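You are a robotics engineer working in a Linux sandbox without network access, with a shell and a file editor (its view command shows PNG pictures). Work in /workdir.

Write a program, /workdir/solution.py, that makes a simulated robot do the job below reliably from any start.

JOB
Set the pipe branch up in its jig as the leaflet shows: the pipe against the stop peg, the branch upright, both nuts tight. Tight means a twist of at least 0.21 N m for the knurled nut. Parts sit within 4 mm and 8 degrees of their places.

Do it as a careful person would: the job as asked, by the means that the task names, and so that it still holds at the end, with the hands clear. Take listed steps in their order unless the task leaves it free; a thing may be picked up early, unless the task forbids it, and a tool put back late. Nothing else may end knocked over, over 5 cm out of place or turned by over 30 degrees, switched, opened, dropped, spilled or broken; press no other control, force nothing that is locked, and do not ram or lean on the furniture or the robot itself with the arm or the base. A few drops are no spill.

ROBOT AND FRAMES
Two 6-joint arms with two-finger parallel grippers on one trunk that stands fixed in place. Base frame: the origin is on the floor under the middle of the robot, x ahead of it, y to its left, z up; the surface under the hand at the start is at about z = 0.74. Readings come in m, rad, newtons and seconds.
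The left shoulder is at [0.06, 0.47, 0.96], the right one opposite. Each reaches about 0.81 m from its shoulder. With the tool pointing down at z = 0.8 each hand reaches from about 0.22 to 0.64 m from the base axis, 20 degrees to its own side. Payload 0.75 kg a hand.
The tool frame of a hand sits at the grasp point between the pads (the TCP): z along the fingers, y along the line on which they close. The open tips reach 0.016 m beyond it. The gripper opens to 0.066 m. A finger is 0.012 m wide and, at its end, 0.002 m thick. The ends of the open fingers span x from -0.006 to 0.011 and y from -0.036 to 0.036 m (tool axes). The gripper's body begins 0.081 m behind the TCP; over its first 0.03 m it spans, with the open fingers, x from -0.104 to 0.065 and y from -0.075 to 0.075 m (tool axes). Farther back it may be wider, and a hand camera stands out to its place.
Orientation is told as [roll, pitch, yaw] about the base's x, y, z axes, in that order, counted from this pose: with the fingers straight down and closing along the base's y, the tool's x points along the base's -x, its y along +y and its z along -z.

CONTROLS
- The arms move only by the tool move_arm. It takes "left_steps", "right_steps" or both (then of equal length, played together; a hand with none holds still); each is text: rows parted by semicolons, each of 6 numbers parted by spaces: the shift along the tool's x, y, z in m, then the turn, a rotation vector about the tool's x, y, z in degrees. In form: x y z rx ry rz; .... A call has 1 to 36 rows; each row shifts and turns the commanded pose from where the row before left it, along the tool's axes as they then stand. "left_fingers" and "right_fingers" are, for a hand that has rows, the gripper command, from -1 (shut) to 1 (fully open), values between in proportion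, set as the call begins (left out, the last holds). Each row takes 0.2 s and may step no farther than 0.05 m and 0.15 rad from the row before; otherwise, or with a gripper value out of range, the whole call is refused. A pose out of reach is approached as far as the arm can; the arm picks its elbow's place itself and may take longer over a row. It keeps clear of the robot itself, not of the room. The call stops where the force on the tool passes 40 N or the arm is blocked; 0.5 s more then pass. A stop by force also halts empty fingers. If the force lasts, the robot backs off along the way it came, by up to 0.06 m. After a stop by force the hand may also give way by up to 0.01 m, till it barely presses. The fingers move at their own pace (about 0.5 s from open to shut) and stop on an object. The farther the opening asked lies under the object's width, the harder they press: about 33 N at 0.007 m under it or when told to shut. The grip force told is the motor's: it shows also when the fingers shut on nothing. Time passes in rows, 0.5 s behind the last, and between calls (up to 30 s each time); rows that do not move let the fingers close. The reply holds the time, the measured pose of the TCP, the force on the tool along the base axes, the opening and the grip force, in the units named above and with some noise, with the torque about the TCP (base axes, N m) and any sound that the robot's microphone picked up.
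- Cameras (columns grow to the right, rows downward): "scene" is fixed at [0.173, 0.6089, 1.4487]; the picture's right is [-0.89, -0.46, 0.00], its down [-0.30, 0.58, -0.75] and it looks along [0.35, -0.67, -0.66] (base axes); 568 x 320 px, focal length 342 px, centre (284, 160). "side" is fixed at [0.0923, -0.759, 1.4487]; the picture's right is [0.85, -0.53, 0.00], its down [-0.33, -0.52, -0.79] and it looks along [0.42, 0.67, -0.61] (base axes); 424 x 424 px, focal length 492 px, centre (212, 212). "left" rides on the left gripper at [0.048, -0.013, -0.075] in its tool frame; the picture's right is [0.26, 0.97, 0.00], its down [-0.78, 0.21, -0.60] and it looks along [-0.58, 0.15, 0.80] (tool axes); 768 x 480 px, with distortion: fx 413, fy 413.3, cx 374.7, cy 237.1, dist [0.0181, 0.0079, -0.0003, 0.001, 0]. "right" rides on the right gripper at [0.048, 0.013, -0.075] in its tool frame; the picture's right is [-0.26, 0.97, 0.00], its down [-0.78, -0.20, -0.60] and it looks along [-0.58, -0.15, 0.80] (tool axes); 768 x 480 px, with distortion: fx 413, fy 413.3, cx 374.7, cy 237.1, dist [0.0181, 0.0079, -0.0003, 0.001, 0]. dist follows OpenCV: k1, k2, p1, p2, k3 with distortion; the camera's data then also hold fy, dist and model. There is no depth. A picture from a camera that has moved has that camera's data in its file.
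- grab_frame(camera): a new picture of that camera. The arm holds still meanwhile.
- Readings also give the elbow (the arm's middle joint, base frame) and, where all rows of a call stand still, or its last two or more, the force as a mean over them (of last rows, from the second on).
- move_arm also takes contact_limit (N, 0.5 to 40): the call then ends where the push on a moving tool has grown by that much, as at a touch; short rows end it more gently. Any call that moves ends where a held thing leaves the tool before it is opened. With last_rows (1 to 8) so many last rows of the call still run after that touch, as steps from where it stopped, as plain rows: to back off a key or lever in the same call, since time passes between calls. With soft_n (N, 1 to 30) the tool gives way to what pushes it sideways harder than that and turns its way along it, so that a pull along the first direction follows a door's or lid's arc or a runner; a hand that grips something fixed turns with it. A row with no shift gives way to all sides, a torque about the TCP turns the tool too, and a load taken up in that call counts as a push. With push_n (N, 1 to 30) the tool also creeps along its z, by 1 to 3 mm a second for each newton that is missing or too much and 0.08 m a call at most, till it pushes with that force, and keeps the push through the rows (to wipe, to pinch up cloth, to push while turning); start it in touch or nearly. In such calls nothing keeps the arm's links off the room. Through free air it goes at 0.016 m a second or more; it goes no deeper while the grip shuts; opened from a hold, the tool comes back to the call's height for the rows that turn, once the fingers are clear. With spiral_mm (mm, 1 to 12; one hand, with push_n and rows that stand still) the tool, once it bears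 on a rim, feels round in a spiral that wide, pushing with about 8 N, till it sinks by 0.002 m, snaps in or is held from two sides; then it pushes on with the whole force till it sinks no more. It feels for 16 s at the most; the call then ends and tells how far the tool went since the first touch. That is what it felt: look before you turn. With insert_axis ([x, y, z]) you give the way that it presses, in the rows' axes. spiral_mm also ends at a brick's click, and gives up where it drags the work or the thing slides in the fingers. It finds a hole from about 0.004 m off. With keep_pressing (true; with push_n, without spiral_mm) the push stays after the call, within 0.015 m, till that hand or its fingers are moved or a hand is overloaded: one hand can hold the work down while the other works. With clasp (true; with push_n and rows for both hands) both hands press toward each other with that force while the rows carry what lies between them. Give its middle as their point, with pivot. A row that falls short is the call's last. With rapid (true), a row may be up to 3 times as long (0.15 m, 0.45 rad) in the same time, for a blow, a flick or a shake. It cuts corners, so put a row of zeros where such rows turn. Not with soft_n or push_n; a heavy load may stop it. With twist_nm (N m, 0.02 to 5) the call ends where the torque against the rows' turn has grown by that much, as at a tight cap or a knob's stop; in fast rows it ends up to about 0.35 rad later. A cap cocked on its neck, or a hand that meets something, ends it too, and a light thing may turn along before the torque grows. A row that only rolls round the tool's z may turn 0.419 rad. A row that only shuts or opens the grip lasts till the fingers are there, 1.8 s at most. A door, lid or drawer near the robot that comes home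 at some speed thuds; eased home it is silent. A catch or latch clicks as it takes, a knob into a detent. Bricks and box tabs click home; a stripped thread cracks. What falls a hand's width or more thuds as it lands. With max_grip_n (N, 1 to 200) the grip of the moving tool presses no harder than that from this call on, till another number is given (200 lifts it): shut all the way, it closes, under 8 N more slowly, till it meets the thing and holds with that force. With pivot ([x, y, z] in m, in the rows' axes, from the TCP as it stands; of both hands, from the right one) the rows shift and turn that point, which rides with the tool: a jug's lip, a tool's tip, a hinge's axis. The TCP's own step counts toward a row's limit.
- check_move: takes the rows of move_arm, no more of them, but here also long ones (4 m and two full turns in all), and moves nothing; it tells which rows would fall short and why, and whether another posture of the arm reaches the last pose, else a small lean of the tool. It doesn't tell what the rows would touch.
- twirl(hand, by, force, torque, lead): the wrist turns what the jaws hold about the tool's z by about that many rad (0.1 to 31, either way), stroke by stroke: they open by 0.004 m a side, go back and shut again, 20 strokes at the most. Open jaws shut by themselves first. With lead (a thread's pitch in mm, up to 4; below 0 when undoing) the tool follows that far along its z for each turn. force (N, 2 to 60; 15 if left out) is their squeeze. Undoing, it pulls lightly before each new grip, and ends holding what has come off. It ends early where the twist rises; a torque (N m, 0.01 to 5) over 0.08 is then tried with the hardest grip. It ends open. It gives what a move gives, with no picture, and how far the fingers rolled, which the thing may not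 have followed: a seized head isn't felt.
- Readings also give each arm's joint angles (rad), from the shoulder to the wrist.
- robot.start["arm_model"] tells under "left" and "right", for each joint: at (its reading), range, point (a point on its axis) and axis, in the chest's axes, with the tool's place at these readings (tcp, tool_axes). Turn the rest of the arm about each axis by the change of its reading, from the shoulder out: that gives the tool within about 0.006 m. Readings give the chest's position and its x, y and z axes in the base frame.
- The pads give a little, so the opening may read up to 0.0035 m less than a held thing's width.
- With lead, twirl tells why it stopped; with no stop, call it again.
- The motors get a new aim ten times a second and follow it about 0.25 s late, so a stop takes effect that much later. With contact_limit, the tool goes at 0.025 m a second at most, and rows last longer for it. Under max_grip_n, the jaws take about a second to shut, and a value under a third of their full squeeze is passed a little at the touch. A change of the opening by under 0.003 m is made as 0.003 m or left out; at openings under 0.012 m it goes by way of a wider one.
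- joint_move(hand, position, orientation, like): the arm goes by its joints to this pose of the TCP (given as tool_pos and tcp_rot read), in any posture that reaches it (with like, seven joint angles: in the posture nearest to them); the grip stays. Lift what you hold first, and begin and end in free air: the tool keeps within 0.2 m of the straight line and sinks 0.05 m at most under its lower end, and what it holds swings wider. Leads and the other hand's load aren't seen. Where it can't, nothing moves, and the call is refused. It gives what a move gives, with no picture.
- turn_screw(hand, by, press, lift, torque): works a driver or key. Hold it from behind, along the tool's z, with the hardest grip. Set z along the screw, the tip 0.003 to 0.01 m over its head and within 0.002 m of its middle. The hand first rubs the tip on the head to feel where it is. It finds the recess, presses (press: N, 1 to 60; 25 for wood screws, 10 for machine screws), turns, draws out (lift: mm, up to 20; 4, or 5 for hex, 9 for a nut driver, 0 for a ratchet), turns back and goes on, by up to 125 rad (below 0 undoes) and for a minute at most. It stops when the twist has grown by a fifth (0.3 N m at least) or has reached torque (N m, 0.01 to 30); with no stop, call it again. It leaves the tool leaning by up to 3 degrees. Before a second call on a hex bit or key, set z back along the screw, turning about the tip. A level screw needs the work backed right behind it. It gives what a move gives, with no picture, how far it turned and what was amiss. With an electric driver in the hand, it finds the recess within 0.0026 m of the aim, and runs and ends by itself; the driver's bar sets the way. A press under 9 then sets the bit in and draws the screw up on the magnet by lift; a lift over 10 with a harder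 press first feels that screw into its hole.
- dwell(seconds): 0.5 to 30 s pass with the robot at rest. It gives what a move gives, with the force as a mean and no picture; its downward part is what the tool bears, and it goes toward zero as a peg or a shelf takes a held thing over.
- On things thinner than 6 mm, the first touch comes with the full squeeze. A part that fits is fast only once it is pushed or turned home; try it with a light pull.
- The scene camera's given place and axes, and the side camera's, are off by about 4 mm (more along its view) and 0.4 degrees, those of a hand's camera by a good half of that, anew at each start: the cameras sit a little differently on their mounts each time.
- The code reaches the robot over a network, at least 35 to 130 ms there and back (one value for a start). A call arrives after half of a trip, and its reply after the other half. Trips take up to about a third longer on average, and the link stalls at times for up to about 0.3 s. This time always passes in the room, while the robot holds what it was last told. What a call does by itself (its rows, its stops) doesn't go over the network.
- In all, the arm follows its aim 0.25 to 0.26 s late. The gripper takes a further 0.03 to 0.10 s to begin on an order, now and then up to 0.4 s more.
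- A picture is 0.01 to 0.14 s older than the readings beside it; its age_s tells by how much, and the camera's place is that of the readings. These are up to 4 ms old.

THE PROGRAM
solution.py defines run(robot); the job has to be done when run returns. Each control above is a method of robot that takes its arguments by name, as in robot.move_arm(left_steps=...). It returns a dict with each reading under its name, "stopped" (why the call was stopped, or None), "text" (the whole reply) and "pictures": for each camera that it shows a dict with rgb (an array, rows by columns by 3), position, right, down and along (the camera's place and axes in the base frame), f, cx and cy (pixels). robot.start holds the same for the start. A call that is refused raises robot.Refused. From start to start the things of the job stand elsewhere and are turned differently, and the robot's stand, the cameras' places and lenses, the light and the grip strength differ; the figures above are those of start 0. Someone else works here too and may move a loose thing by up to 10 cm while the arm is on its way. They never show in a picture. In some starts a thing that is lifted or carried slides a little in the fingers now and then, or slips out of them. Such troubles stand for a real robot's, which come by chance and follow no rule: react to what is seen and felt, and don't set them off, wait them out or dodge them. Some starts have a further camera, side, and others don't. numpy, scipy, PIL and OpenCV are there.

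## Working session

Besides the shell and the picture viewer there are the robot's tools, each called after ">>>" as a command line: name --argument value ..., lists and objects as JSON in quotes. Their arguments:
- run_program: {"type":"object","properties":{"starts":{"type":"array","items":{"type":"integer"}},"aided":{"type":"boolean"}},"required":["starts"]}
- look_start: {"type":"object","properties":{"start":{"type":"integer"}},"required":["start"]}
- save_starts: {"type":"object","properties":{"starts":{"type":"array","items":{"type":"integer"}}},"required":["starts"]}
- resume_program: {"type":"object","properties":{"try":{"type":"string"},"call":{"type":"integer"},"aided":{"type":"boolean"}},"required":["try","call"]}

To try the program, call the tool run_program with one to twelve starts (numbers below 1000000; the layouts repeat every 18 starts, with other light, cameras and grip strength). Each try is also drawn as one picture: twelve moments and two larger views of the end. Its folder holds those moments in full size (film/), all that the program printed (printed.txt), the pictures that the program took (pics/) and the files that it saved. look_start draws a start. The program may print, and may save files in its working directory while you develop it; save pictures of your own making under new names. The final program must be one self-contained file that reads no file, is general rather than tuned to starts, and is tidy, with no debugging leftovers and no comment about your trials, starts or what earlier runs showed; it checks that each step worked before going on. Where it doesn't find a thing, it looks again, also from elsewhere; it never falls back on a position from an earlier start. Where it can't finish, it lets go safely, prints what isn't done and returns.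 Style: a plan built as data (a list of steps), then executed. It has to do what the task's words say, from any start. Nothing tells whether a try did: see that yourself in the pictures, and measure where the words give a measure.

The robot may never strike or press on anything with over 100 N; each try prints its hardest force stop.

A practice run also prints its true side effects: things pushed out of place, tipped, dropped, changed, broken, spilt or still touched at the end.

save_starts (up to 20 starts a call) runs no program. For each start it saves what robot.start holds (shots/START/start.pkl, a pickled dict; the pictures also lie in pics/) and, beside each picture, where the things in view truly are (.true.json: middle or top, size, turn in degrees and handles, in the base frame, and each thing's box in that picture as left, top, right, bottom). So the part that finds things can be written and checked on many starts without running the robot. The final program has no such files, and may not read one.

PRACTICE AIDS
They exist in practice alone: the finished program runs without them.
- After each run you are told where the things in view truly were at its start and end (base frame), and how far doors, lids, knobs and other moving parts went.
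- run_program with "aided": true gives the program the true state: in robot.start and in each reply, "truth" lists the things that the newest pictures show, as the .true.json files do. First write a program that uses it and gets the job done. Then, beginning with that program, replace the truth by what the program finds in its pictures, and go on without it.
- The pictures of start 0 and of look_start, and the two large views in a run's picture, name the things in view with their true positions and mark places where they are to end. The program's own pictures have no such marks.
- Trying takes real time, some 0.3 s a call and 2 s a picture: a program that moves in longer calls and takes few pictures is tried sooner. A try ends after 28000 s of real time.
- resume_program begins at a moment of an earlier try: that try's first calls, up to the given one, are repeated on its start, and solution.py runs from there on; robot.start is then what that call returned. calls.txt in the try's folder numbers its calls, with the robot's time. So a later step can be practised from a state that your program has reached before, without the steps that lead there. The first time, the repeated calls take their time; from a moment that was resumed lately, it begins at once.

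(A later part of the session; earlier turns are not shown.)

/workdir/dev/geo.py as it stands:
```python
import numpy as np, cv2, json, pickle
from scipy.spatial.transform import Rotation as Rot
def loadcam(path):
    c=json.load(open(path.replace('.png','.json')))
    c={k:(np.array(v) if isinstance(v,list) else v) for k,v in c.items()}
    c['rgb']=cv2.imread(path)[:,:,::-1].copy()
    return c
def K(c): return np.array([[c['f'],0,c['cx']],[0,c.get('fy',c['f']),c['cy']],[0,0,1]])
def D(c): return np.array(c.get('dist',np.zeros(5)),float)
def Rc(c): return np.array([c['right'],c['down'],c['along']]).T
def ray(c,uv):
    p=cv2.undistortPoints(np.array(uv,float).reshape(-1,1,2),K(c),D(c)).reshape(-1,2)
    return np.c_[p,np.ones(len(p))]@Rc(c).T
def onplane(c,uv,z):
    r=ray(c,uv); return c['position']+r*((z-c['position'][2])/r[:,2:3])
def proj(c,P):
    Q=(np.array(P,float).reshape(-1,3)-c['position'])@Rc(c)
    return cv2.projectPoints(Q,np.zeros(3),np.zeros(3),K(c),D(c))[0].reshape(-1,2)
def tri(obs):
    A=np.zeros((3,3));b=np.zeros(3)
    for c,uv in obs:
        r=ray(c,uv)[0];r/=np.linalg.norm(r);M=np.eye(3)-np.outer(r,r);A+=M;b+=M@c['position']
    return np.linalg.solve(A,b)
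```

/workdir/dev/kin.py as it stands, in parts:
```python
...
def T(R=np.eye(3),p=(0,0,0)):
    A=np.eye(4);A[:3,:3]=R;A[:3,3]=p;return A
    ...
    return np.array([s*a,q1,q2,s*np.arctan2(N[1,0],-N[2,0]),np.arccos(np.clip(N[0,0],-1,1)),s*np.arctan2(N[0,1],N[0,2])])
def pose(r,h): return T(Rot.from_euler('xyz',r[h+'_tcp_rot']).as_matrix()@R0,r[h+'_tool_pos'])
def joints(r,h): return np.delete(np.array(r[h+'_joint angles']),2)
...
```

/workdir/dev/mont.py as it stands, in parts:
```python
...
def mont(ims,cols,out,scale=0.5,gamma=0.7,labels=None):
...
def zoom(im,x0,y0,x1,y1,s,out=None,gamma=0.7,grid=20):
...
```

View /workdir/v/a.png

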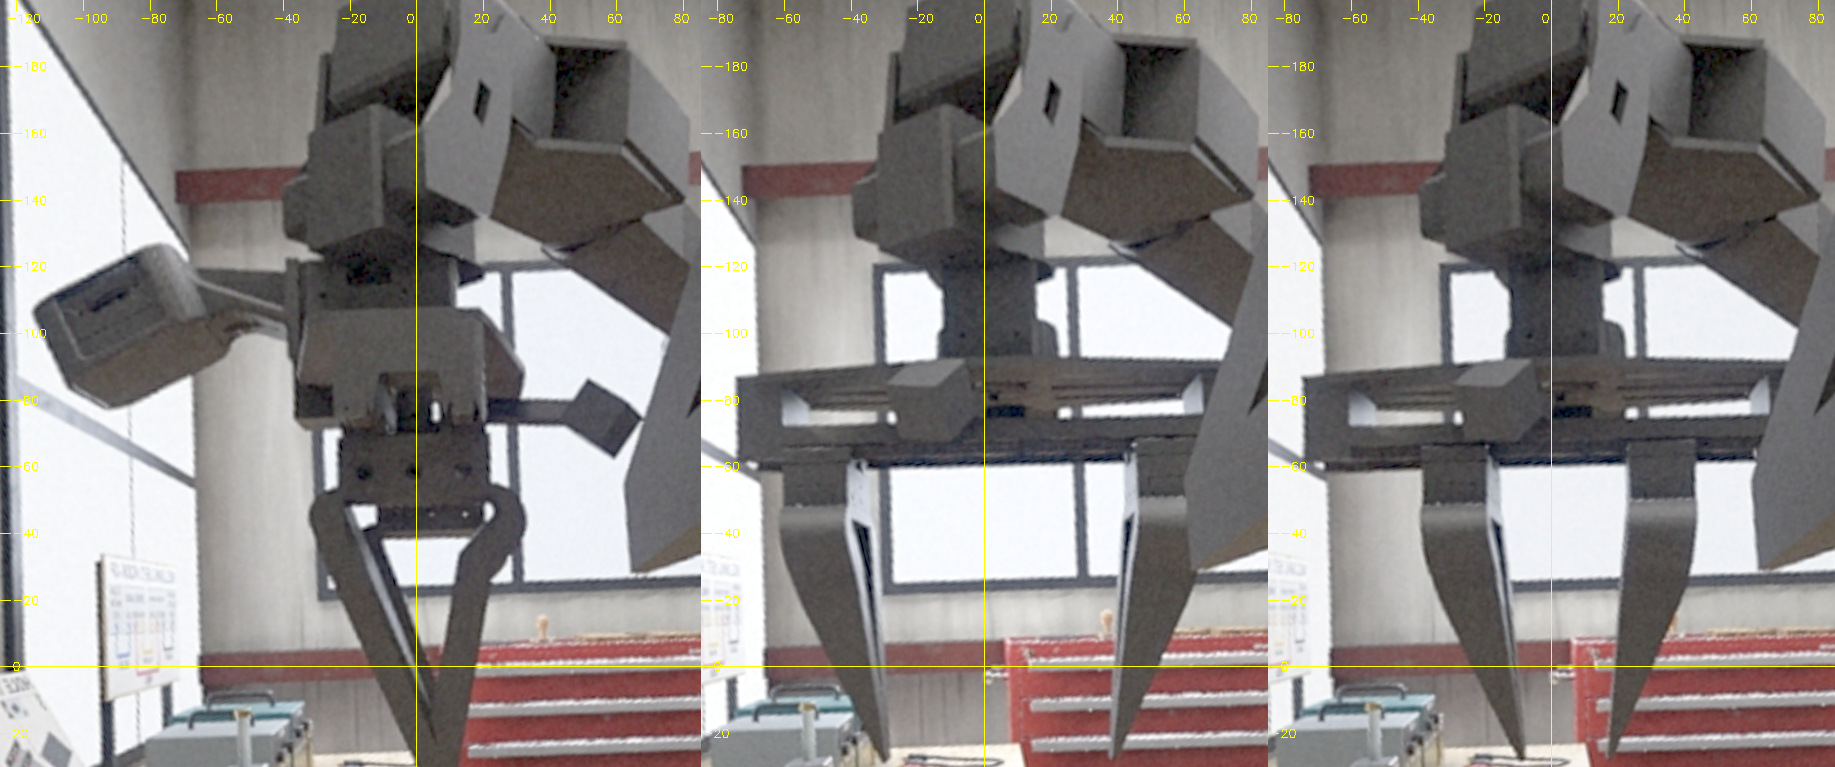

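```bash
cd /workdir; mkdir -p src; cat > src/00_head.py <<'E'
"""Set the pipe branch up in its jig.

Lengths are in metres (drawings in millimetres), angles in radians, poses are
4 x 4 matrices in the base frame unless a name says otherwise.
"""
from dataclasses import dataclass, field
from itertools import product

import cv2
import numpy as np
from scipy.optimize import minimize
from scipy.spatial import ConvexHull
from scipy.spatial.transform import Rotation

MM = 0.001
DEG = np.pi / 180
UP = np.array([0.0, 0.0, 1.0])


# ---------------------------------------------------------------- poses

def pose(rot=None, pos=(0, 0, 0)):
    out = np.eye(4)
    if rot is not None:
        out[:3, :3] = rot
    out[:3, 3] = pos
    return out


def shift(x=0.0, y=0.0, z=0.0):
    return pose(pos=(x, y, z))


def turn(vector):
    return pose(cv2.Rodrigues(np.asarray(vector, float))[0])


def rot_x(angle):
    return turn((angle, 0, 0))


def rot_y(angle):
    return turn((0, angle, 0))


def rot_z(angle):
    return turn((0, 0, angle))


def inverse(a):
    return pose(a[:3, :3].T, -a[:3, :3].T @ a[:3, 3])


def carry(a, points):
    return np.asarray(points, float) @ a[:3, :3].T + a[:3, 3]


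def nudge(step):
    """The pose of a small step: three shifts, then a rotation vector."""
    return shift(*step[:3]) @ turn(step[3:])


def step_of(a):
    return np.r_[a[:3, 3], Rotation.from_matrix(a[:3, :3]).as_rotvec()]


def adjoint(a):
    """Takes a small step in the frame a to the same motion in a's parent frame."""
    out = np.zeros((6, 6))
    out[:3, :3] = out[3:, 3:] = a[:3, :3]
    out[:3, 3:] = np.cross(a[:3, 3], a[:3, :3].T).T
    return out


def unit(v):
    return v / np.maximum(np.linalg.norm(v, axis=-1, keepdims=True), 1e-12)


def wrap(angle, period=2 * np.pi):
    return (angle + period / 2) % period - period / 2


def lean(a):
    """How far the z axis of a pose leans from the vertical."""
    return np.arccos(np.clip(a[2, 2], -1, 1))


def heading(a):
    return np.arctan2(a[1, 0] - a[0, 1], a[0, 0] + a[1, 1])

E
cat > src/10_shapes.py <<'E'

# ---------------------------------------------------------------- solids

def polygon_distance(corners, points):
    """Signed distance of plane points from a polygon, below zero inside."""
    a, side = corners, np.roll(corners, -1, 0) - corners
    dx, dy = points[:, :1] - a[:, 0], points[:, 1:] - a[:, 1]
    t = np.clip((dx * side[:, 0] + dy * side[:, 1]) / (side ** 2).sum(1), 0, 1)
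    gap = np.hypot(dx - t * side[:, 0], dy - t * side[:, 1]).min(1)
    crossed = ((dy >= 0) != (dy >= side[:, 1])) & ((dx * side[:, 1] < dy * side[:, 0]) == (side[:, 1] > 0))
    return np.where(crossed.sum(1) % 2 == 1, -gap, gap)


def line_points(a, b):
    count = int(np.linalg.norm(b - a) / MM + 0.63) + 1
    return a + np.outer((np.arange(count) + 0.5) / count, b - a), np.tile(unit(b - a), (count, 1))


def loop_points(place, radius):
    """Points and tangents of the closed curve place(angle)."""
    count = int(2 * np.pi * radius / (0.7 * MM)) + 6
    angle = np.arange(count) * 2 * np.pi / count
    return place(angle), unit(place(angle + 0.01) - place(angle - 0.01))


def ring_points(radius, z):
    return loop_points(lambda a: np.c_[radius * np.cos(a), radius * np.sin(a), z + 0 * a], radius)


class Lathe:
    """A profile of (radius, height) corners, listed anticlockwise, turned about z."""

    def __init__(self, profile, at=np.eye(4), rings=None):
        self.profile, self.at = np.array(profile, float) * MM, at
        self.rings = range(len(profile)) if rings is None else rings
        radius, z = self.profile[:, 0].max(), self.profile[:, 1]
        self.box = np.array([[-radius, -radius, z.min()], [radius, radius, z.max()]])
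        self.section = self.profile.copy()
        self.section[self.profile[:, 0] == 0, 0] = -radius

    def distance(self, p):
        return polygon_distance(self.section, np.c_[np.hypot(p[:, 0], p[:, 1]), p[:, 2]])

    def creases(self):
        return [ring_points(*self.profile[k]) for k in self.rings if self.profile[k, 0] > 0]

    def outlines(self, eye):
        out = []
        for (r0, z0), (r1, z1) in zip(self.profile, np.roll(self.profile, -1, 0)):
            if z1 - z0 < 1.9 * MM or r0 == 0:
                continue
            cosine = (r0 + (r1 - r0) * (eye[2] - z0) / (z1 - z0)) / max(np.hypot(eye[0], eye[1]), 1e-9)
            if abs(cosine) < 0.95:
                for angle in np.arctan2(eye[1], eye[0]) + np.arccos(cosine) * np.array([-1, 1]):
                    way = np.array([np.cos(angle), np.sin(angle), 0])
                    out.append(line_points(r0 * way + z0 * UP, r1 * way + z1 * UP))
        return out


class Prism:
    """A polygon in x and z, drawn out along y to both sides."""

    def __init__(self, corners, thickness, at=np.eye(4)):
        self.corners, self.half, self.at = np.array(corners, float) * MM, thickness * MM / 2, at
        self.box = np.insert([self.corners.min(0), self.corners.max(0)], 1, [-self.half, self.half], axis=1)

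    def distance(self, p):
        flat, deep = polygon_distance(self.corners, p[:, ::2]), np.abs(p[:, 1]) - self.half
        return np.minimum(np.maximum(flat, deep), 0) + np.hypot(np.maximum(flat, 0), np.maximum(deep, 0))

    def creases(self):
        near, far = (np.insert(self.corners, 1, y, axis=1) for y in (-self.half, self.half))
        pairs = ((near, np.roll(near, -1, 0)), (far, np.roll(far, -1, 0)), (near, far))
        return [line_points(a, b) for starts, ends in pairs for a, b in zip(starts, ends)]

    def outlines(self, eye):
        return []


class Hull:
    """The convex hull of some corners; only the listed pairs of them count as edges."""

    def __init__(self, corners, edges=(), at=np.eye(4)):
        self.corners, self.edges, self.at = np.array(corners, float) * MM, edges, at
        self.faces = np.unique(ConvexHull(self.corners).equations.round(7), axis=0)
        self.box = np.array([self.corners.min(0), self.corners.max(0)])

    def distance(self, p):
        return (p @ self.faces[:, :3].T + self.faces[:, 3]).max(1)

    def creases(self):
        return [line_points(self.corners[a], self.corners[b]) for a, b in self.edges]

    def outlines(self, eye):
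        return []


def at_mm(x=0.0, y=0.0, z=0.0):
    return shift(x * MM, y * MM, z * MM)


def rod(radius, low, high, at=np.eye(4), rings=None):
    return Lathe([(0, low), (radius, low), (radius, high), (0, high)], at, rings)


def brick(x0, x1, y0, y1, z0, z1):
    return Prism([(x0, z0), (x1, z0), (x1, z1), (x0, z1)], y1 - y0, at_mm(y=(y0 + y1) / 2))


class Shape:
    """Solids less their bores, with the edges by which a camera knows them."""

    def __init__(self, solids, bores=(), curves=()):
        self.solids, self.bores = solids, bores
        self.creases = list(curves) + [(carry(s.at, p), t @ s.at[:3, :3].T)
                                       for s in (*solids, *bores) for p, t in s.creases()]
        corners = np.vstack([carry(s.at, list(product(*s.box.T))) for s in solids])
        self.box = np.array([corners.min(0), corners.max(0)])
        self.corners = np.array(list(product(*self.box.T)))
        self.middle = self.box.mean(0)
        self.radius = np.linalg.norm(self.box[1] - self.middle)

    def bored(self, p):
        """How deep points lie in a bore."""
        depth = np.full(len(p), -np.inf)
        for bore in self.bores:
            local = carry(inverse(bore.at), p)
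            near = ((local > bore.box[0] - MM) & (local < bore.box[1] + MM)).all(1)
            if near.any():
                inside = bore.box[1, 0] - np.hypot(local[near, 0], local[near, 1])
                depth[near] = np.maximum(depth[near], inside)
        return depth

    def distance(self, p):
        whole = np.min([s.distance(carry(inverse(s.at), p)) for s in self.solids], axis=0)
        return np.maximum(whole, self.bored(p))

    def edges(self, eye):
        """Points, tangents and the number of the edge that each belongs to."""
        edges = self.creases + [(carry(s.at, p), t @ s.at[:3, :3].T) for s in self.solids
                                for p, t in s.outlines(carry(inverse(s.at), eye))]
        number = np.concatenate([np.full(len(p), k) for k, (p, _) in enumerate(edges)])
        return np.vstack([p for p, _ in edges]), np.vstack([t for _, t in edges]), number

    def hides(self, points, eye):
        """Which points the shape hides from the eye."""
        hidden = np.zeros(len(points), bool)
        share = np.r_[0.01, 0.03, np.linspace(0.06, 0.97, 12)]
        for solid in self.solids:
            back = inverse(solid.at)
            start = carry(back, points)
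            way = carry(back, eye) - start + 1e-12
            low, high = (solid.box[0] - start) / way, (solid.box[1] - start) / way
            enter = np.maximum(np.minimum(low, high).max(1), 0)
            leave = np.minimum(np.maximum(low, high).min(1), 1)
            rays = np.flatnonzero((leave > enter + 0.002) & ~hidden)
            if len(rays):
                t = enter[rays, None] + (leave - enter)[rays, None] * share
                probe = (start[rays, None] + t[..., None] * way[rays, None]).reshape(-1, 3)
                inside = solid.distance(probe) < -0.12 * MM
                if self.bores and inside.any():
                    inside[inside] = self.bored(carry(solid.at, probe[inside])) < -0.12 * MM
                hidden[rays] = inside.reshape(t.shape).any(1)
        return hidden

E
cat > src/30_vision.py <<'E'

# ---------------------------------------------------------------- pictures

class Picture:
    """One camera picture, with its lens."""

    def __init__(self, data):
        self.rgb = data["rgb"]
        self.size = np.array(self.rgb.shape[1::-1])
        self.focal = np.array([data["f"], data.get("fy", data["f"])])
        self.centre = np.array([data["cx"], data["cy"]])
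        self.dist = np.array(data.get("dist", np.zeros(5)), float)
        axes = Rotation.from_matrix(np.array([data["right"], data["down"], data["along"]]).T)
        self.told = pose(axes.as_matrix(), data["position"])
        tone = cv2.GaussianBlur(100 * np.sqrt((self.rgb.astype(np.float32) + 12) / 255), (0, 0), 0.8)
        self.slopes = [cv2.Sobel(tone, cv2.CV_32F, *d, scale=1 / 8) for d in ((1, 0), (0, 1))]
        self.grain = float(np.median(np.linalg.norm(self.slopes[0][::4, ::4], axis=2))) + 0.05

    def project(self, p):
        """Pixels of points in the camera's frame; far outside where they can't be seen."""
        depth = np.maximum(p[..., 2], 1e-4)
        x, y = p[..., 0] / depth, p[..., 1] / depth
        k1, k2, p1, p2, k3 = self.dist
        r2 = np.minimum(x * x + y * y, 3)
        gain = 1 + r2 * (k1 + r2 * (k2 + r2 * k3))
        u = x * gain + 2 * p1 * x * y + p2 * (r2 + 2 * x * x)
        v = y * gain + 2 * p2 * x * y + p1 * (r2 + 2 * y * y)
        return np.where(p[..., 2:] > 0.01, np.stack([u, v], -1) * self.focal + self.centre, -1e4)

    def shows(self, pixels, border=3):
        return ((pixels > border) & (pixels < self.size - 1 - border)).all(-1)

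    def edge_strength(self, pixels, normals, offsets):
        """How clearly the picture has an edge across each normal, at these offsets along it."""
        across = along = 0
        tangents = normals[:, ::-1] * [1, -1]
        for aside in (-1.3, 0, 1.3):
            at = (pixels + aside * tangents)[:, None] + offsets[:, None] * normals[:, None]
            gx, gy = (cv2.remap(s, at.astype(np.float32), None, cv2.INTER_LINEAR) for s in self.slopes)
            across = across + gx * normals[:, None, :1] + gy * normals[:, None, 1:]
            along = along + gx * tangents[:, None, :1] + gy * tangents[:, None, 1:]
        across, along = (np.linalg.norm(g, axis=2) / (3 * self.grain) for g in (across, along))
        return across, across ** 2 / (across ** 2 + 5 * along ** 2 + 1e-6)


@dataclass
class Trace:
    """The visible edge points of a shape in a picture."""
    points: np.ndarray
    pixels: np.ndarray
    normals: np.ndarray
    edge: np.ndarray
    slope: np.ndarray       # pixels along the normal for a small step of the shape in its own frame


def trace(picture, shape, seen_at, screens=(), spacing=4.0):
    """seen_at is the shape's pose in the camera's frame; screens are (shape, pose) that may hide it."""
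    eye = inverse(seen_at)[:3, 3]
    points, tangents, edge = shape.edges(eye)
    pixels = picture.project(carry(seen_at, points))
    way = (picture.project(carry(seen_at, points + tangents * 1e-4)) - pixels) * 10
    length = np.linalg.norm(way, axis=1)
    keep = picture.shows(pixels) & (length > 0.2)
    count = np.floor(np.cumsum(np.where(keep, length, 0)) / spacing)
    keep = np.flatnonzero(keep & (np.diff(count, prepend=-1) > 0))
    keep = keep[shape.bored(points[keep]) < 0.1 * MM]
    for screen, at in ((shape, seen_at), *screens):
        keep = keep[~screen.hides(carry(inverse(at) @ seen_at, points[keep]), inverse(at)[:3, 3])]
    points, pixels, normals = points[keep], pixels[keep], unit(way[keep])[:, ::-1] * [1, -1]
    moved = picture.project(carry(seen_at, points[:, None] + 1e-5 * np.eye(3))) - pixels[:, None]
    pull = (moved * normals[:, None]).sum(2) / 1e-5
    return Trace(points, pixels, normals, edge[keep], np.c_[pull, np.cross(points, pull)])


def edge_peaks(picture, traced, reach):
    """The likeliest edges along each normal: their offsets and how much each counts."""
    offsets = np.arange(-reach - 1, reach + 1.1, 0.5)
    strength, aligned = picture.edge_strength(traced.pixels, traced.normals, offsets)
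    before, here, after = strength[:, :-4], strength[:, 2:-2], strength[:, 4:]
    peak = (here >= strength[:, 1:-3]) & (here > strength[:, 3:-1]) & (here > before) & (here > after)
    offset = offsets[2:-2] + 0.5 * (before - after) / np.minimum(before + after - 2 * here, -1e-6)
    clear = np.maximum(here - 1, 0)
    weight = peak * aligned[:, 2:-2] * clear / (clear + 3)
    best = np.argsort(-weight, axis=1)[:, :min(6, 2 + reach // 3)]
    return np.take_along_axis(np.where(peak, offset, 0), best, 1), np.take_along_axis(weight, best, 1)


@dataclass
class Fit:
    """Where a shape lies in the camera's frame, and how well the picture tells it."""
    at: np.ndarray
    step: np.ndarray        # the step from the guess, in the shape's frame
    info: np.ndarray        # information from the picture about that step, ...
    pull: np.ndarray        # ... and info times the step that the picture alone would take
    support: float          # mean weight of the edges found under the shape's edge points
    count: int
    score: float


CLUTTER = 0.12


def settle(slope, offset, weight, share, starts, widths):
    """Draws trial steps (in standard deviations) onto the edges through ever narrower windows."""
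    steps = starts
    for width in widths:
        miss = offset - (steps @ slope.T)[..., None]
        near = weight * np.exp(-0.5 * (miss / width) ** 2)
        total = near.sum(2)
        aim = (near * offset).sum(2) / (total + 1e-9)
        trust = share * total / (total + CLUTTER) / width ** 2
        info = (slope.T * trust[:, None]) @ slope + np.eye(slope.shape[1])
        steps = np.linalg.solve(info, ((trust * aim) @ slope)[..., None])[..., 0]
    score = (share * np.log1p(total / CLUTTER)).sum(1) - 0.5 * (steps ** 2).sum(1)
    best = score.argmax()
    return steps[best], trust[best], aim[best], total[best], score[best]


def trial_steps(slope, offset, weight, share, start, reach):
    """The most promising of many steps along the directions that move the outline most."""
    _, sizes, ways = np.linalg.svd(slope / np.sqrt(len(slope)), full_matrices=False)
    ways = ways[:4][sizes[:4] > 0.8]
    if not len(ways):
        return start[None]
    draws = np.random.default_rng(0).normal(size=(min(40 * 5 ** len(ways), 3000), len(ways)))
    steps = start + 1.2 * draws @ ways
    some = np.arange(0, len(slope), 1 + len(slope) // 250)
    width = np.clip(sizes[0] / 5, 1.2, 3)
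    grid = np.arange(-reach - 8, reach + 9)
    near = weight[some, None] * np.exp(-0.5 * ((grid[:, None] - offset[some, None]) / width) ** 2)
    table = (share[some, None] * len(slope) / len(some)) * np.log1p(near.max(2) / (2 * CLUTTER))
    column = np.clip(np.rint(steps @ slope[some].T) - grid[0], 0, len(grid) - 1).astype(int)
    score = table[np.arange(len(some)), column].sum(1) - 0.5 * (steps ** 2).sum(1)
    return np.vstack([start, steps[np.argsort(-score)[:11]]])


def fit(picture, bodies, guess, spread, screens=(), rounds=3):
    """Fits a rigid group of bodies, each (shape, pose in the group), to the picture's edges.

    guess is the group's pose in the camera's frame and spread the covariance
    of the step that may be needed from there.
    """
    values, vectors = np.linalg.eigh(spread)
    root = (vectors * np.sqrt(np.maximum(values, 0)))[:, values > 1e-14]
    step = np.zeros(root.shape[1])
    for number in range(rounds):
        at = guess @ nudge(root @ step)
        traces = trace_group(picture, bodies, at, screens)
        if len(traces.edge) < 8:
            return Fit(guess, np.zeros(6), np.zeros((6, 6)), np.zeros(6), 0.0, 0, 0.0)
        slope = traces.slope @ root
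        doubt = np.percentile(np.linalg.norm(slope, axis=1), 80)
        reach = int(np.clip(3 * doubt + 3, 4, (45, 8, 4)[min(number, 2)]))
        offset, weight = edge_peaks(picture, traces, reach)
        share = 1 / (1 + 0.08 * np.bincount(traces.edge)[traces.edge])
        starts, widths = step[None], [1.0, 0.8, 0.7, 0.7]
        offset = offset + (slope @ step)[:, None]
        if number == 0:
            starts = trial_steps(slope, offset, weight, share, step, reach)
        if number < 2:
            widths = [w for w in (3.0, 2.4, 1.9, 1.5, 1.2) if w < doubt + 0.5 and w < reach / 4] + widths
        step, trust, aim, found, score = settle(slope, offset, weight, share, starts, widths)
    weighted = traces.slope.T * trust
    return Fit(guess @ nudge(root @ step), root @ step, weighted @ traces.slope, weighted @ aim,
               float(np.minimum(found, 1).mean()), len(found), float(score))


def trace_group(picture, bodies, at, screens=()):
    traces = []
    for k, (shape, place) in enumerate(bodies):
        others = [(s, at @ p) for j, (s, p) in enumerate(bodies) if j != k]
        t = trace(picture, shape, at @ place, (*screens, *others))
        traces.append((carry(place, t.points), t.pixels, t.normals, t.edge + 500 * k,
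                       t.slope @ adjoint(inverse(place))))
    return Trace(*(np.concatenate(column) for column in zip(*traces)))

E
cat > dev/lib.py <<'E'
import glob,pickle,json,sys,time
def load(upto='99'):
    code=''.join(open(f).read() for f in sorted(glob.glob('/workdir/src/*.py')) if f.split('/')[-1][:2]<=upto)
    open('/workdir/dev/built.py','w').write(code)
load()
sys.path.insert(0,'/workdir/dev')
from built import *
from mont import mont,zoom
np.set_printoptions(precision=2,suppress=True,linewidth=200)
def draw(pic,items,box=None,s=2,gamma=0.7):
    """items: list of (pixels,color)"""
    x0,y0,x1,y1=box or (0,0,*pic.size)
    x0=max(0,int(x0));y0=max(0,int(y0));x1=int(x1);y1=int(y1)
    c=cv2.resize(pic.rgb[y0:y1,x0:x1],None,fx=s,fy=s,interpolation=cv2.INTER_CUBIC)
    c=(255*(c/255.)**gamma).astype(np.uint8).copy()
    for px,col in items:
        for u,v in px:
            cv2.circle(c,(int(((u-x0+.5)*s-.5)*16),int(((v-y0+.5)*s-.5)*16)),int(16*(0.6 if s<3 else 1)),col,-1,cv2.LINE_AA,4)
    return c
E
python3 - <<'E'
import sys;sys.path.insert(0,'dev')
from mont import *
from geo import *
log=pickle.load(open(f'runs/009_start8/log.pkl','rb'))
zoom(log[5][3]['rgb'],100,80,700,480,2.5,'v/a.png',gamma=0.5)
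log2=pickle.load(open(f'runs/007_start2/log.pkl','rb'))
a=zoom(log2[0][3]['rgb'],260,30,520,220,3);b=zoom(log2[1][3]['rgb'],240,10,500,200,3);c=zoom(log2[5][3]['rgb'],240,10,500,200,3);d=zoom(log2[10][3]['rgb'],240,110,500,300,3)
cv2.imwrite('v/b.png',np.vstack([np.hstack([a,b]),np.hstack([c,d])])[:,:,::-1])
E
```

```text
(no output)
```

View /workdir/v/a.png

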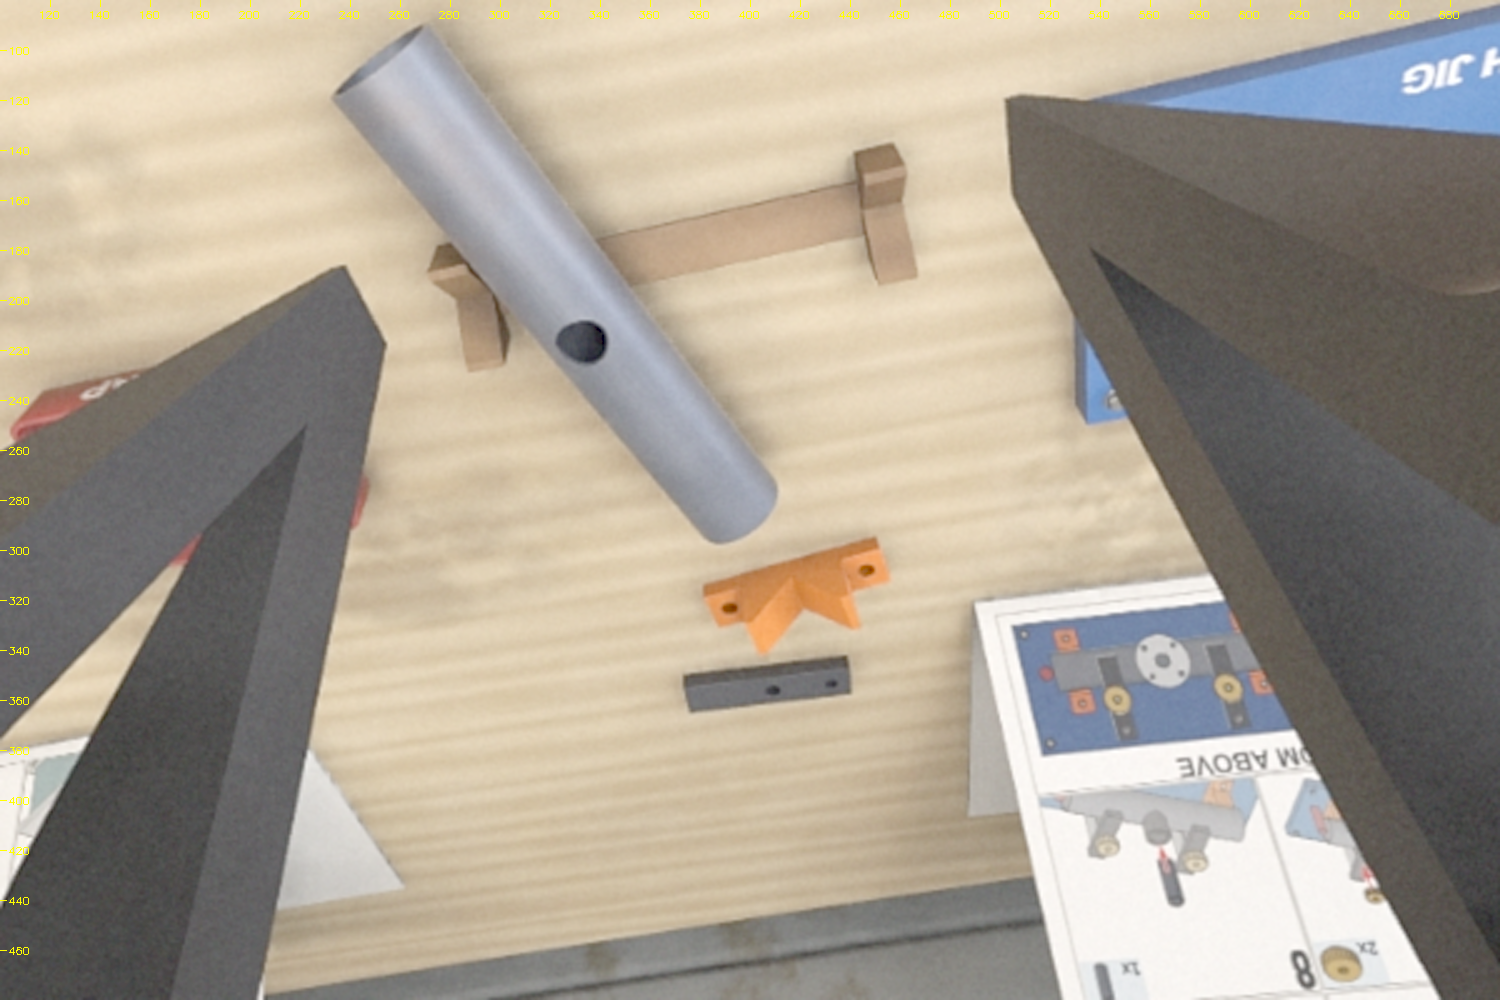

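View /workdir/v/b.png

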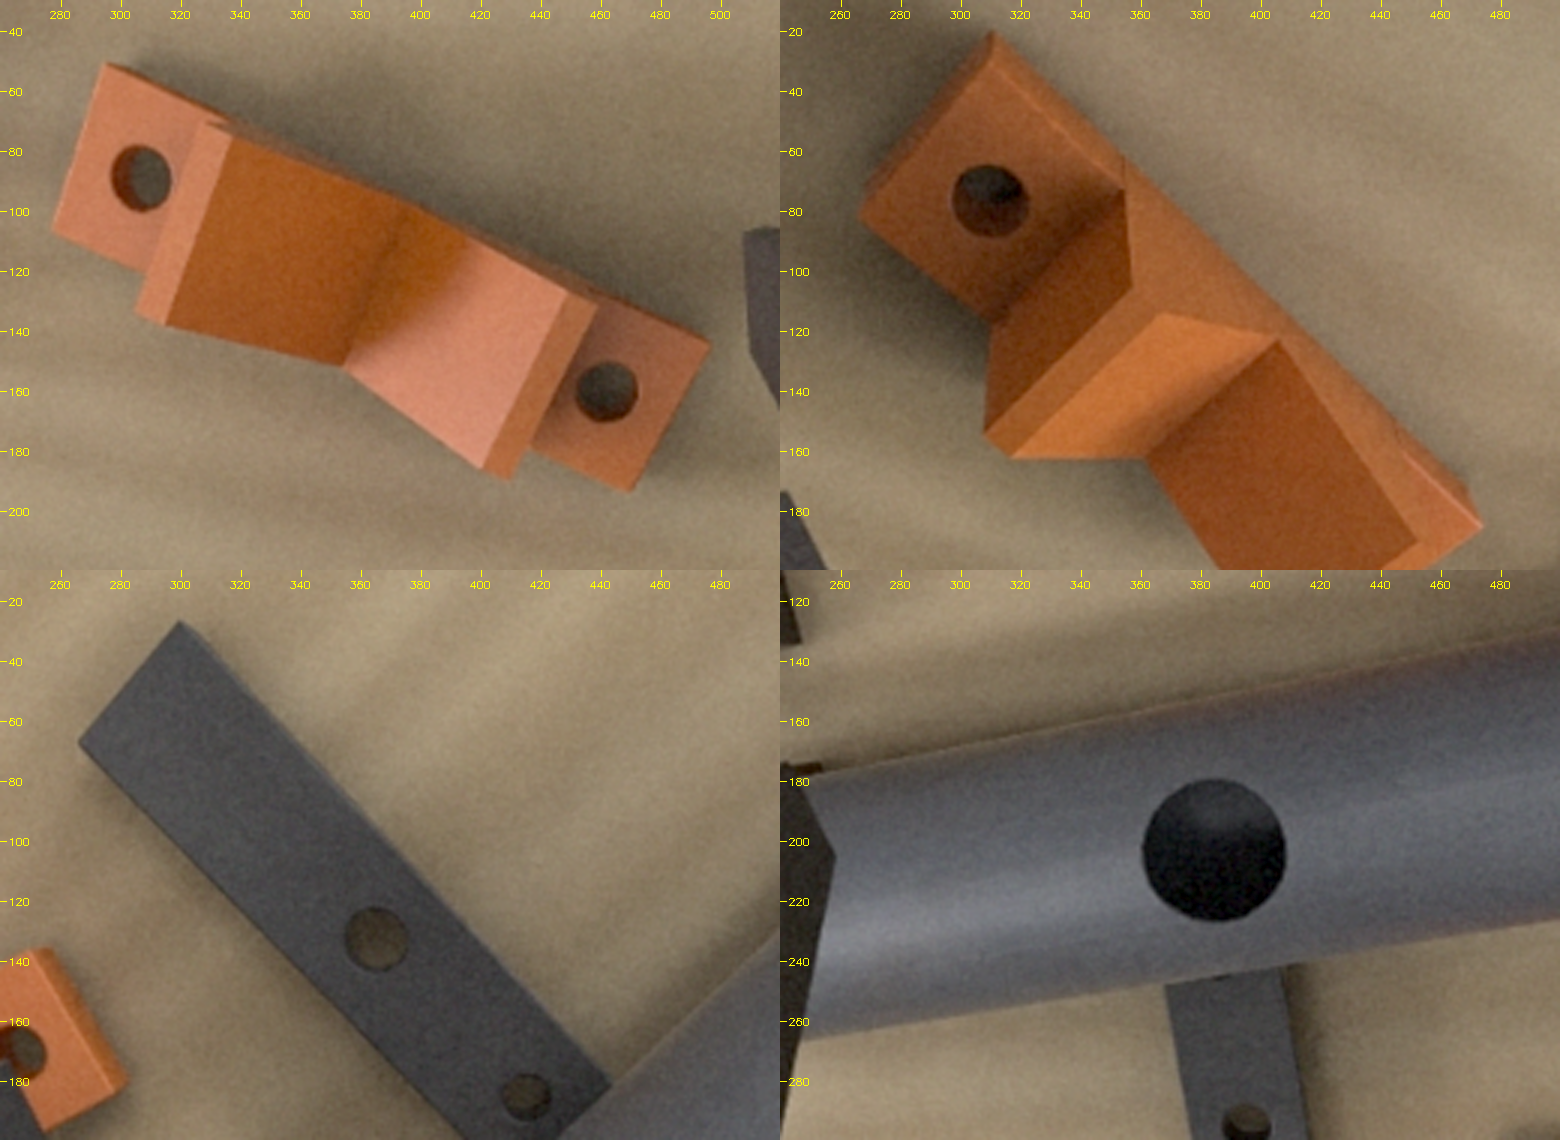

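```bash
cd /workdir; python3 - <<'E'
import sys;sys.path.insert(0,'dev')
from mont import *
from geo import *
import kin
np.set_printoptions(precision=5,suppress=True)
log=pickle.load(open(f'runs/009_start8/log.pkl','rb'))
for h in('left','right'):
    A=[]
    for l in log+pickle.load(open('runs/006_start2/log.pkl','rb')):
        if l[0]==h:
            P=kin.pose(l[2],h);c=l[3];A.append(np.r_[(c['position']-P[:3,3])@P[:3,:3],(P[:3,:3].T@Rc(c)).T.ravel()])
    print(h,np.mean(A,0),np.std(A,0).max())
l=log[5];P=kin.pose(l[2],'right');c=l[3]
f=lambda x,y:((x+.5)/2.5-.5+100,(y+.5)/2.5-.5+80)
o=(c['position']-P[:3,3])@P[:3,:3]
np.set_printoptions(precision=1,suppress=True)
def bp(u,y):
    r=ray(c,f(*u))[0]@P[:3,:3];return (o+r*(y-o[1])/r[1])*1000
for u in [(345,266),(386,345),(265,998),(305,425),(0,735),(175,998),(0,890)]: print(u,bp(u,-.033))
for u in [(1006,98),(1014,197),(1462,998),(1092,248),(1499,320),(1499,525)]: print(u,bp(u,.033))
ims=[log[k][3]['rgb'] for k in (7,9,11,13,15,17)]
mont(ims,3,'v/a.png',scale=0.7,gamma=0.5)
E
```

```text
left [ 0.0479  -0.01285 -0.07576  0.25527  0.96688  0.00011 -0.7756   0.20484
 -0.59708 -0.57733  0.15235  0.80218] 0.0016575399438894134
right [ 0.04764  0.01264 -0.07461 -0.25669  0.96649  0.00046 -0.77548 -0.20566
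 -0.59695 -0.57686 -0.15358  0.80229] 0.002246382175669518
(345, 266) [  6.1 -33.   15.6]
(386, 345) [ -3.6 -33.   15.4]
(265, 998) [-17.2 -33.  -43.1]
(305, 425) [  1.8 -33.   -4.7]
(0, 735) [ 11.4 -33.  -42.2]
(175, 998) [ -8.7 -33.  -46.6]
(0, 890) [  6.5 -33.  -47.8]
(1006, 98) [ 4.9 33.  19.8]
(1014, 197) [-5.6 33.  19.7]
(1462, 998) [ -6.9  33.  -54.3]
(1092, 248) [ 3. 33. -6.]
(1499, 320) [ 24.   33.  -47.7]
(1499, 525) [ 17.1  33.  -49.8]
```

View /workdir/v/a.png

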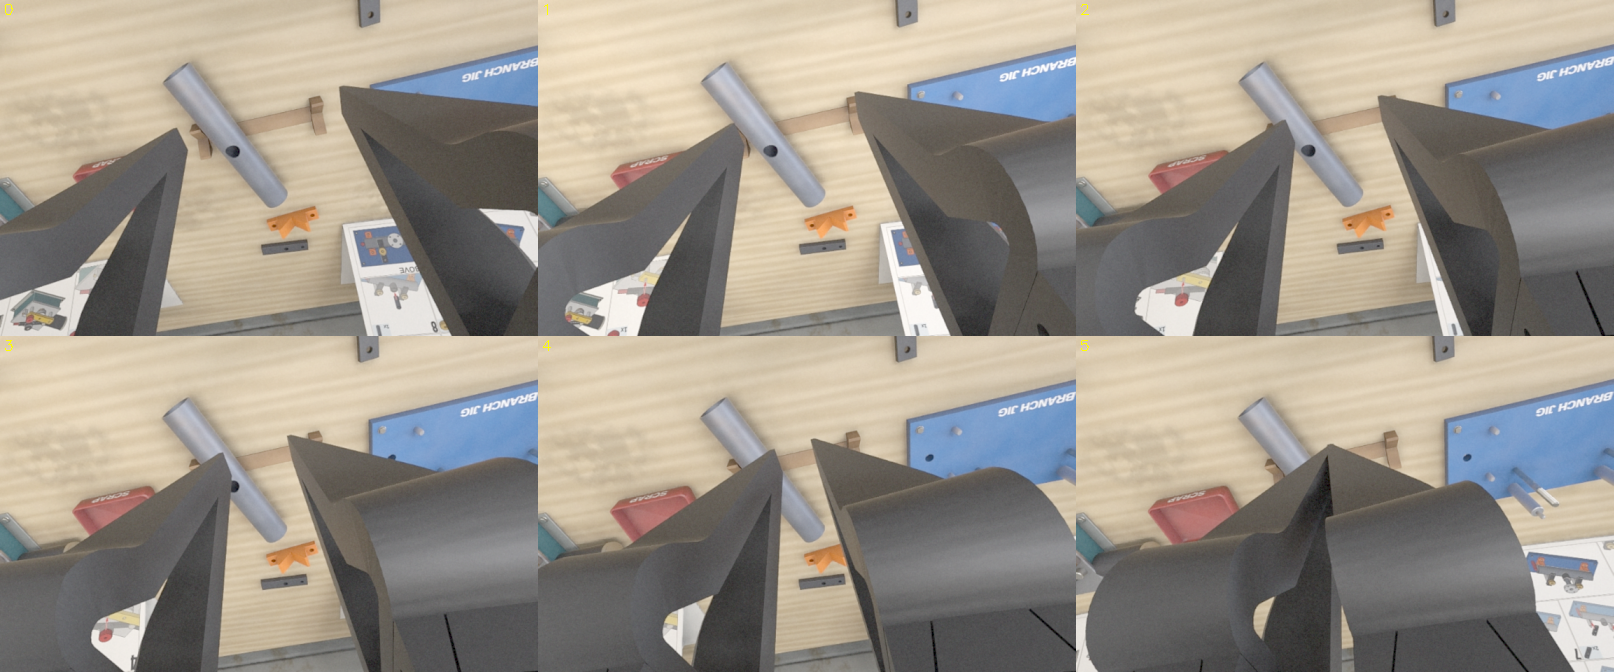

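```bash
cd /workdir; cat > dev/shapefit.py <<'E'
from lib import *
from scipy.spatial import cKDTree
def shapefit(build,par,free,obs,spread,iters=6,psig=3.0,verbose=True,minsup=0.0):
    """build(par,arg)->Shape. obs: dicts pic,arg,group,guess,screens(optional). Groups share one pose step (in the shape frame)."""
    par=dict(par);groups=sorted({o['group'] for o in obs});G=len(groups);n=len(free)
    steps={g:np.zeros(6) for g in groups};p0=np.array([par[k] for k in free],float)
    Pi=np.linalg.inv(spread)
    for g in groups:
        fs=[fit(o['pic'],[(build(par,o.get('arg')),np.eye(4))],o['guess'],spread,o.get('screens',())) for o in obs if o['group']==g]
        steps[g]=max(fs,key=lambda f:f.score).step
    for it in range(iters):
        H=np.zeros((n+6*G,n+6*G));b=np.zeros(n+6*G);cache={};sup=[]
        width=[2.5,1.8,1.3,1.0,0.8,0.7][min(it//2,5)]
        for o in obs:
            a=o.get('arg')
            if a not in cache: cache[a]=[build(par,a)]+[build({**par,k:par[k]+1e-4},a) for k in free]
            sh=cache[a];g=groups.index(o['group']);at=o['guess']@nudge(steps[o['group']])
            t=trace(o['pic'],sh[0],at,o.get('screens',()),spacing=3)
            o['at']=at;o['trace']=t
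            if len(t.edge)<8: o['sup']=0;continue
            eye=inverse(at)[:3,3];P=sh[0].edges(eye)[0];idx=cKDTree(P).query(t.points)[1]
            cols=[]
            for s in sh[1:]:
                Q=s.edges(eye)[0]
                cols.append(((Q-P)[idx]*t.slope[:,:3]).sum(1)/1e-4 if len(Q)==len(P) else np.zeros(len(idx)))
            off,w=edge_peaks(o['pic'],t,8);near=w*np.exp(-.5*(off/width)**2);tot=near.sum(1);aim=(near*off).sum(1)/(tot+1e-9)
            tr=tot/(tot+CLUTTER)/width**2/(1+0.08*np.bincount(t.edge)[t.edge])
            o['sup']=np.minimum(tot,1).mean();sup.append(o['sup']);o['aim']=aim;o['tot']=tot
            if o['sup']<minsup: continue
            J=np.c_[np.array(cols).T.reshape(len(idx),n),t.slope];ix=np.r_[np.arange(n),n+6*g+np.arange(6)].astype(int)
            H[np.ix_(ix,ix)]+=(J.T*tr)@J;b[ix]+=(J.T*tr)@aim
        cur=np.array([par[k] for k in free])
        H[:n,:n]+=np.eye(n)/psig**2;b[:n]+=(p0-cur)/psig**2
        for g,name in enumerate(groups):
            s=slice(n+6*g,n+6*g+6);H[s,s]+=Pi;b[s]-=Pi@steps[name]
        d=np.linalg.solve(H,b)
        for i,k in enumerate(free): par[k]+=d[i]
        for g,name in enumerate(groups): steps[name]=steps[name]+d[n+6*g:n+6*g+6]
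    sd=np.sqrt(np.diag(np.linalg.inv(H))[:n])
    if verbose:
        print(' '.join(f'{k}={par[k]:.2f}({s:.2f})' for k,s in zip(free,sd)));print('support',np.array(sup))
    return par,steps
def cov(t,r): return np.diag(np.r_[np.broadcast_to(t,3)*MM,np.broadcast_to(r,3)*DEG]**2)
def toolpose(r,h): return pose(Rotation.from_euler('xyz',r[h+'_tcp_rot']).as_matrix()@np.diag([-1.,1,-1]),r[h+'_tool_pos'])
def mount(h):
    s=-1 if h=='left' else 1
    R=Rotation.from_matrix(np.array([[-0.256*s,0.9667,0],[-0.7756,-0.2053*s,-0.597],[-0.577,-0.153*s,0.8022]]).T).as_matrix()
    return pose(R,(0.048,0.013*s,-0.075))
E
cat > dev/fitfinger.py <<'E'
from shapefit import *
def build(p,w):
    S=[]
    for s in(1,-1):
        c=[(p['xa'],0,p['zt']),(p['xb'],0,p['zt']),(p['xa'],p['t'],p['zt']),(p['xb'],p['t'],p['zt']),
           (p['xc'],p['yc'],-25),(p['xc'],p['yo'],-25),(p['xd'],p['yd'],-25),(p['xd'],p['yo'],-25)]
        c=[(x,s*(y+w*500+p['y0']),z) for x,y,z in c]
        S.append(Hull(c,[(0,1),(0,4),(2,5),(1,6)]))
    return Shape(S)
par=dict(xa=6,xb=-4,zt=16,t=2,xc=14,yc=1,yo=14,xd=-14,yd=1,y0=0)
obs=[]
for i in range(18):
    s=pickle.load(open(f'/workdir/shots/{i}/start.pkl','rb'))
    for h in('left','right'):
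        obs.append(dict(pic=Picture(s['pictures'][h]),arg=0.066,group=f'{i}{h}',guess=inverse(mount(h))))
for f,i in(('009_start8',8),('006_start0',0),('006_start2',2),('006_start3',3)):
    for l in pickle.load(open(f'/workdir/runs/{f}/log.pkl','rb'))[:32]:
        w=l[2][l[0]+'_gripper_width']
        if 0.02<w<0.06: obs.append(dict(pic=Picture(l[3]),arg=w,group=f'{i}{l[0]}',guess=inverse(mount(l[0]))))
par,steps=shapefit(build,par,list(par),obs,cov(2,0.3),iters=12)
A=np.array([step_of(inverse(mount(g.lstrip('0123456789')))@nudge(v)@mount(g.lstrip('0123456789')))*[1000,1000,1000,57.3,57.3,57.3] for g,v in steps.items()])
print(A.mean(0),A.std(0));print(A[:10])
mont([draw(o['pic'],[(o['trace'].pixels,(255,0,0))],(150,80,650,400),1.5) for o in obs[:2]+obs[38:45:2]],2,'/workdir/v/a.png',1,1)
E
cd dev; python3 fitfinger.py
```

```text
xa=9.18(0.33) xb=-0.80(0.33) zt=15.84(0.33) t=1.70(0.05) xc=16.96(0.33) yc=4.41(0.05) yo=20.69(0.17) xd=-15.23(0.35) yd=3.97(0.04) y0=-0.11(0.01)
support [0.62 0.62 0.71 0.76 0.67 0.61 0.65 0.67 0.76 0.73 0.72 0.74 0.71 0.69 0.61 0.73 0.74 0.67 0.69 0.7  0.71 0.74 0.78 0.76 0.76 0.69 0.66 0.73 0.69 0.72 0.71 0.77 0.76 0.71 0.67 0.65 0.69 0.69 0.6
 0.69 0.69 0.77 0.7  0.72 0.71 0.69 0.7  0.69 0.77 0.79 0.78 0.78 0.68 0.64 0.63 0.62 0.76 0.69 0.73 0.73 0.76 0.75 0.76 0.71 0.71 0.69 0.69 0.71]
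[ 0.05 -0.27 -0.1  -0.02 -0.03  0.02] [1.7  1.29 2.85 0.11 0.14 0.15]
[[-1.62  0.76 -1.61  0.12  0.14 -0.02]
 [-0.14 -0.71 -0.28  0.16  0.04 -0.15]
 [-1.08  1.71  0.89 -0.25 -0.01  0.07]
 [ 4.07 -1.36  1.81 -0.07 -0.29 -0.11]
 [-1.04 -0.24 -0.59 -0.11 -0.09 -0.19]
 [ 1.31 -0.91  3.69  0.02  0.03  0.21]
 [-0.15  0.1   0.57  0.12  0.14 -0.04]
 [-0.25  0.45 -3.9  -0.   -0.28 -0.23]
 [-1.86 -0.53  1.33  0.06  0.05  0.05]
 [ 0.67  2.39 -1.76 -0.   -0.3  -0.06]]
```

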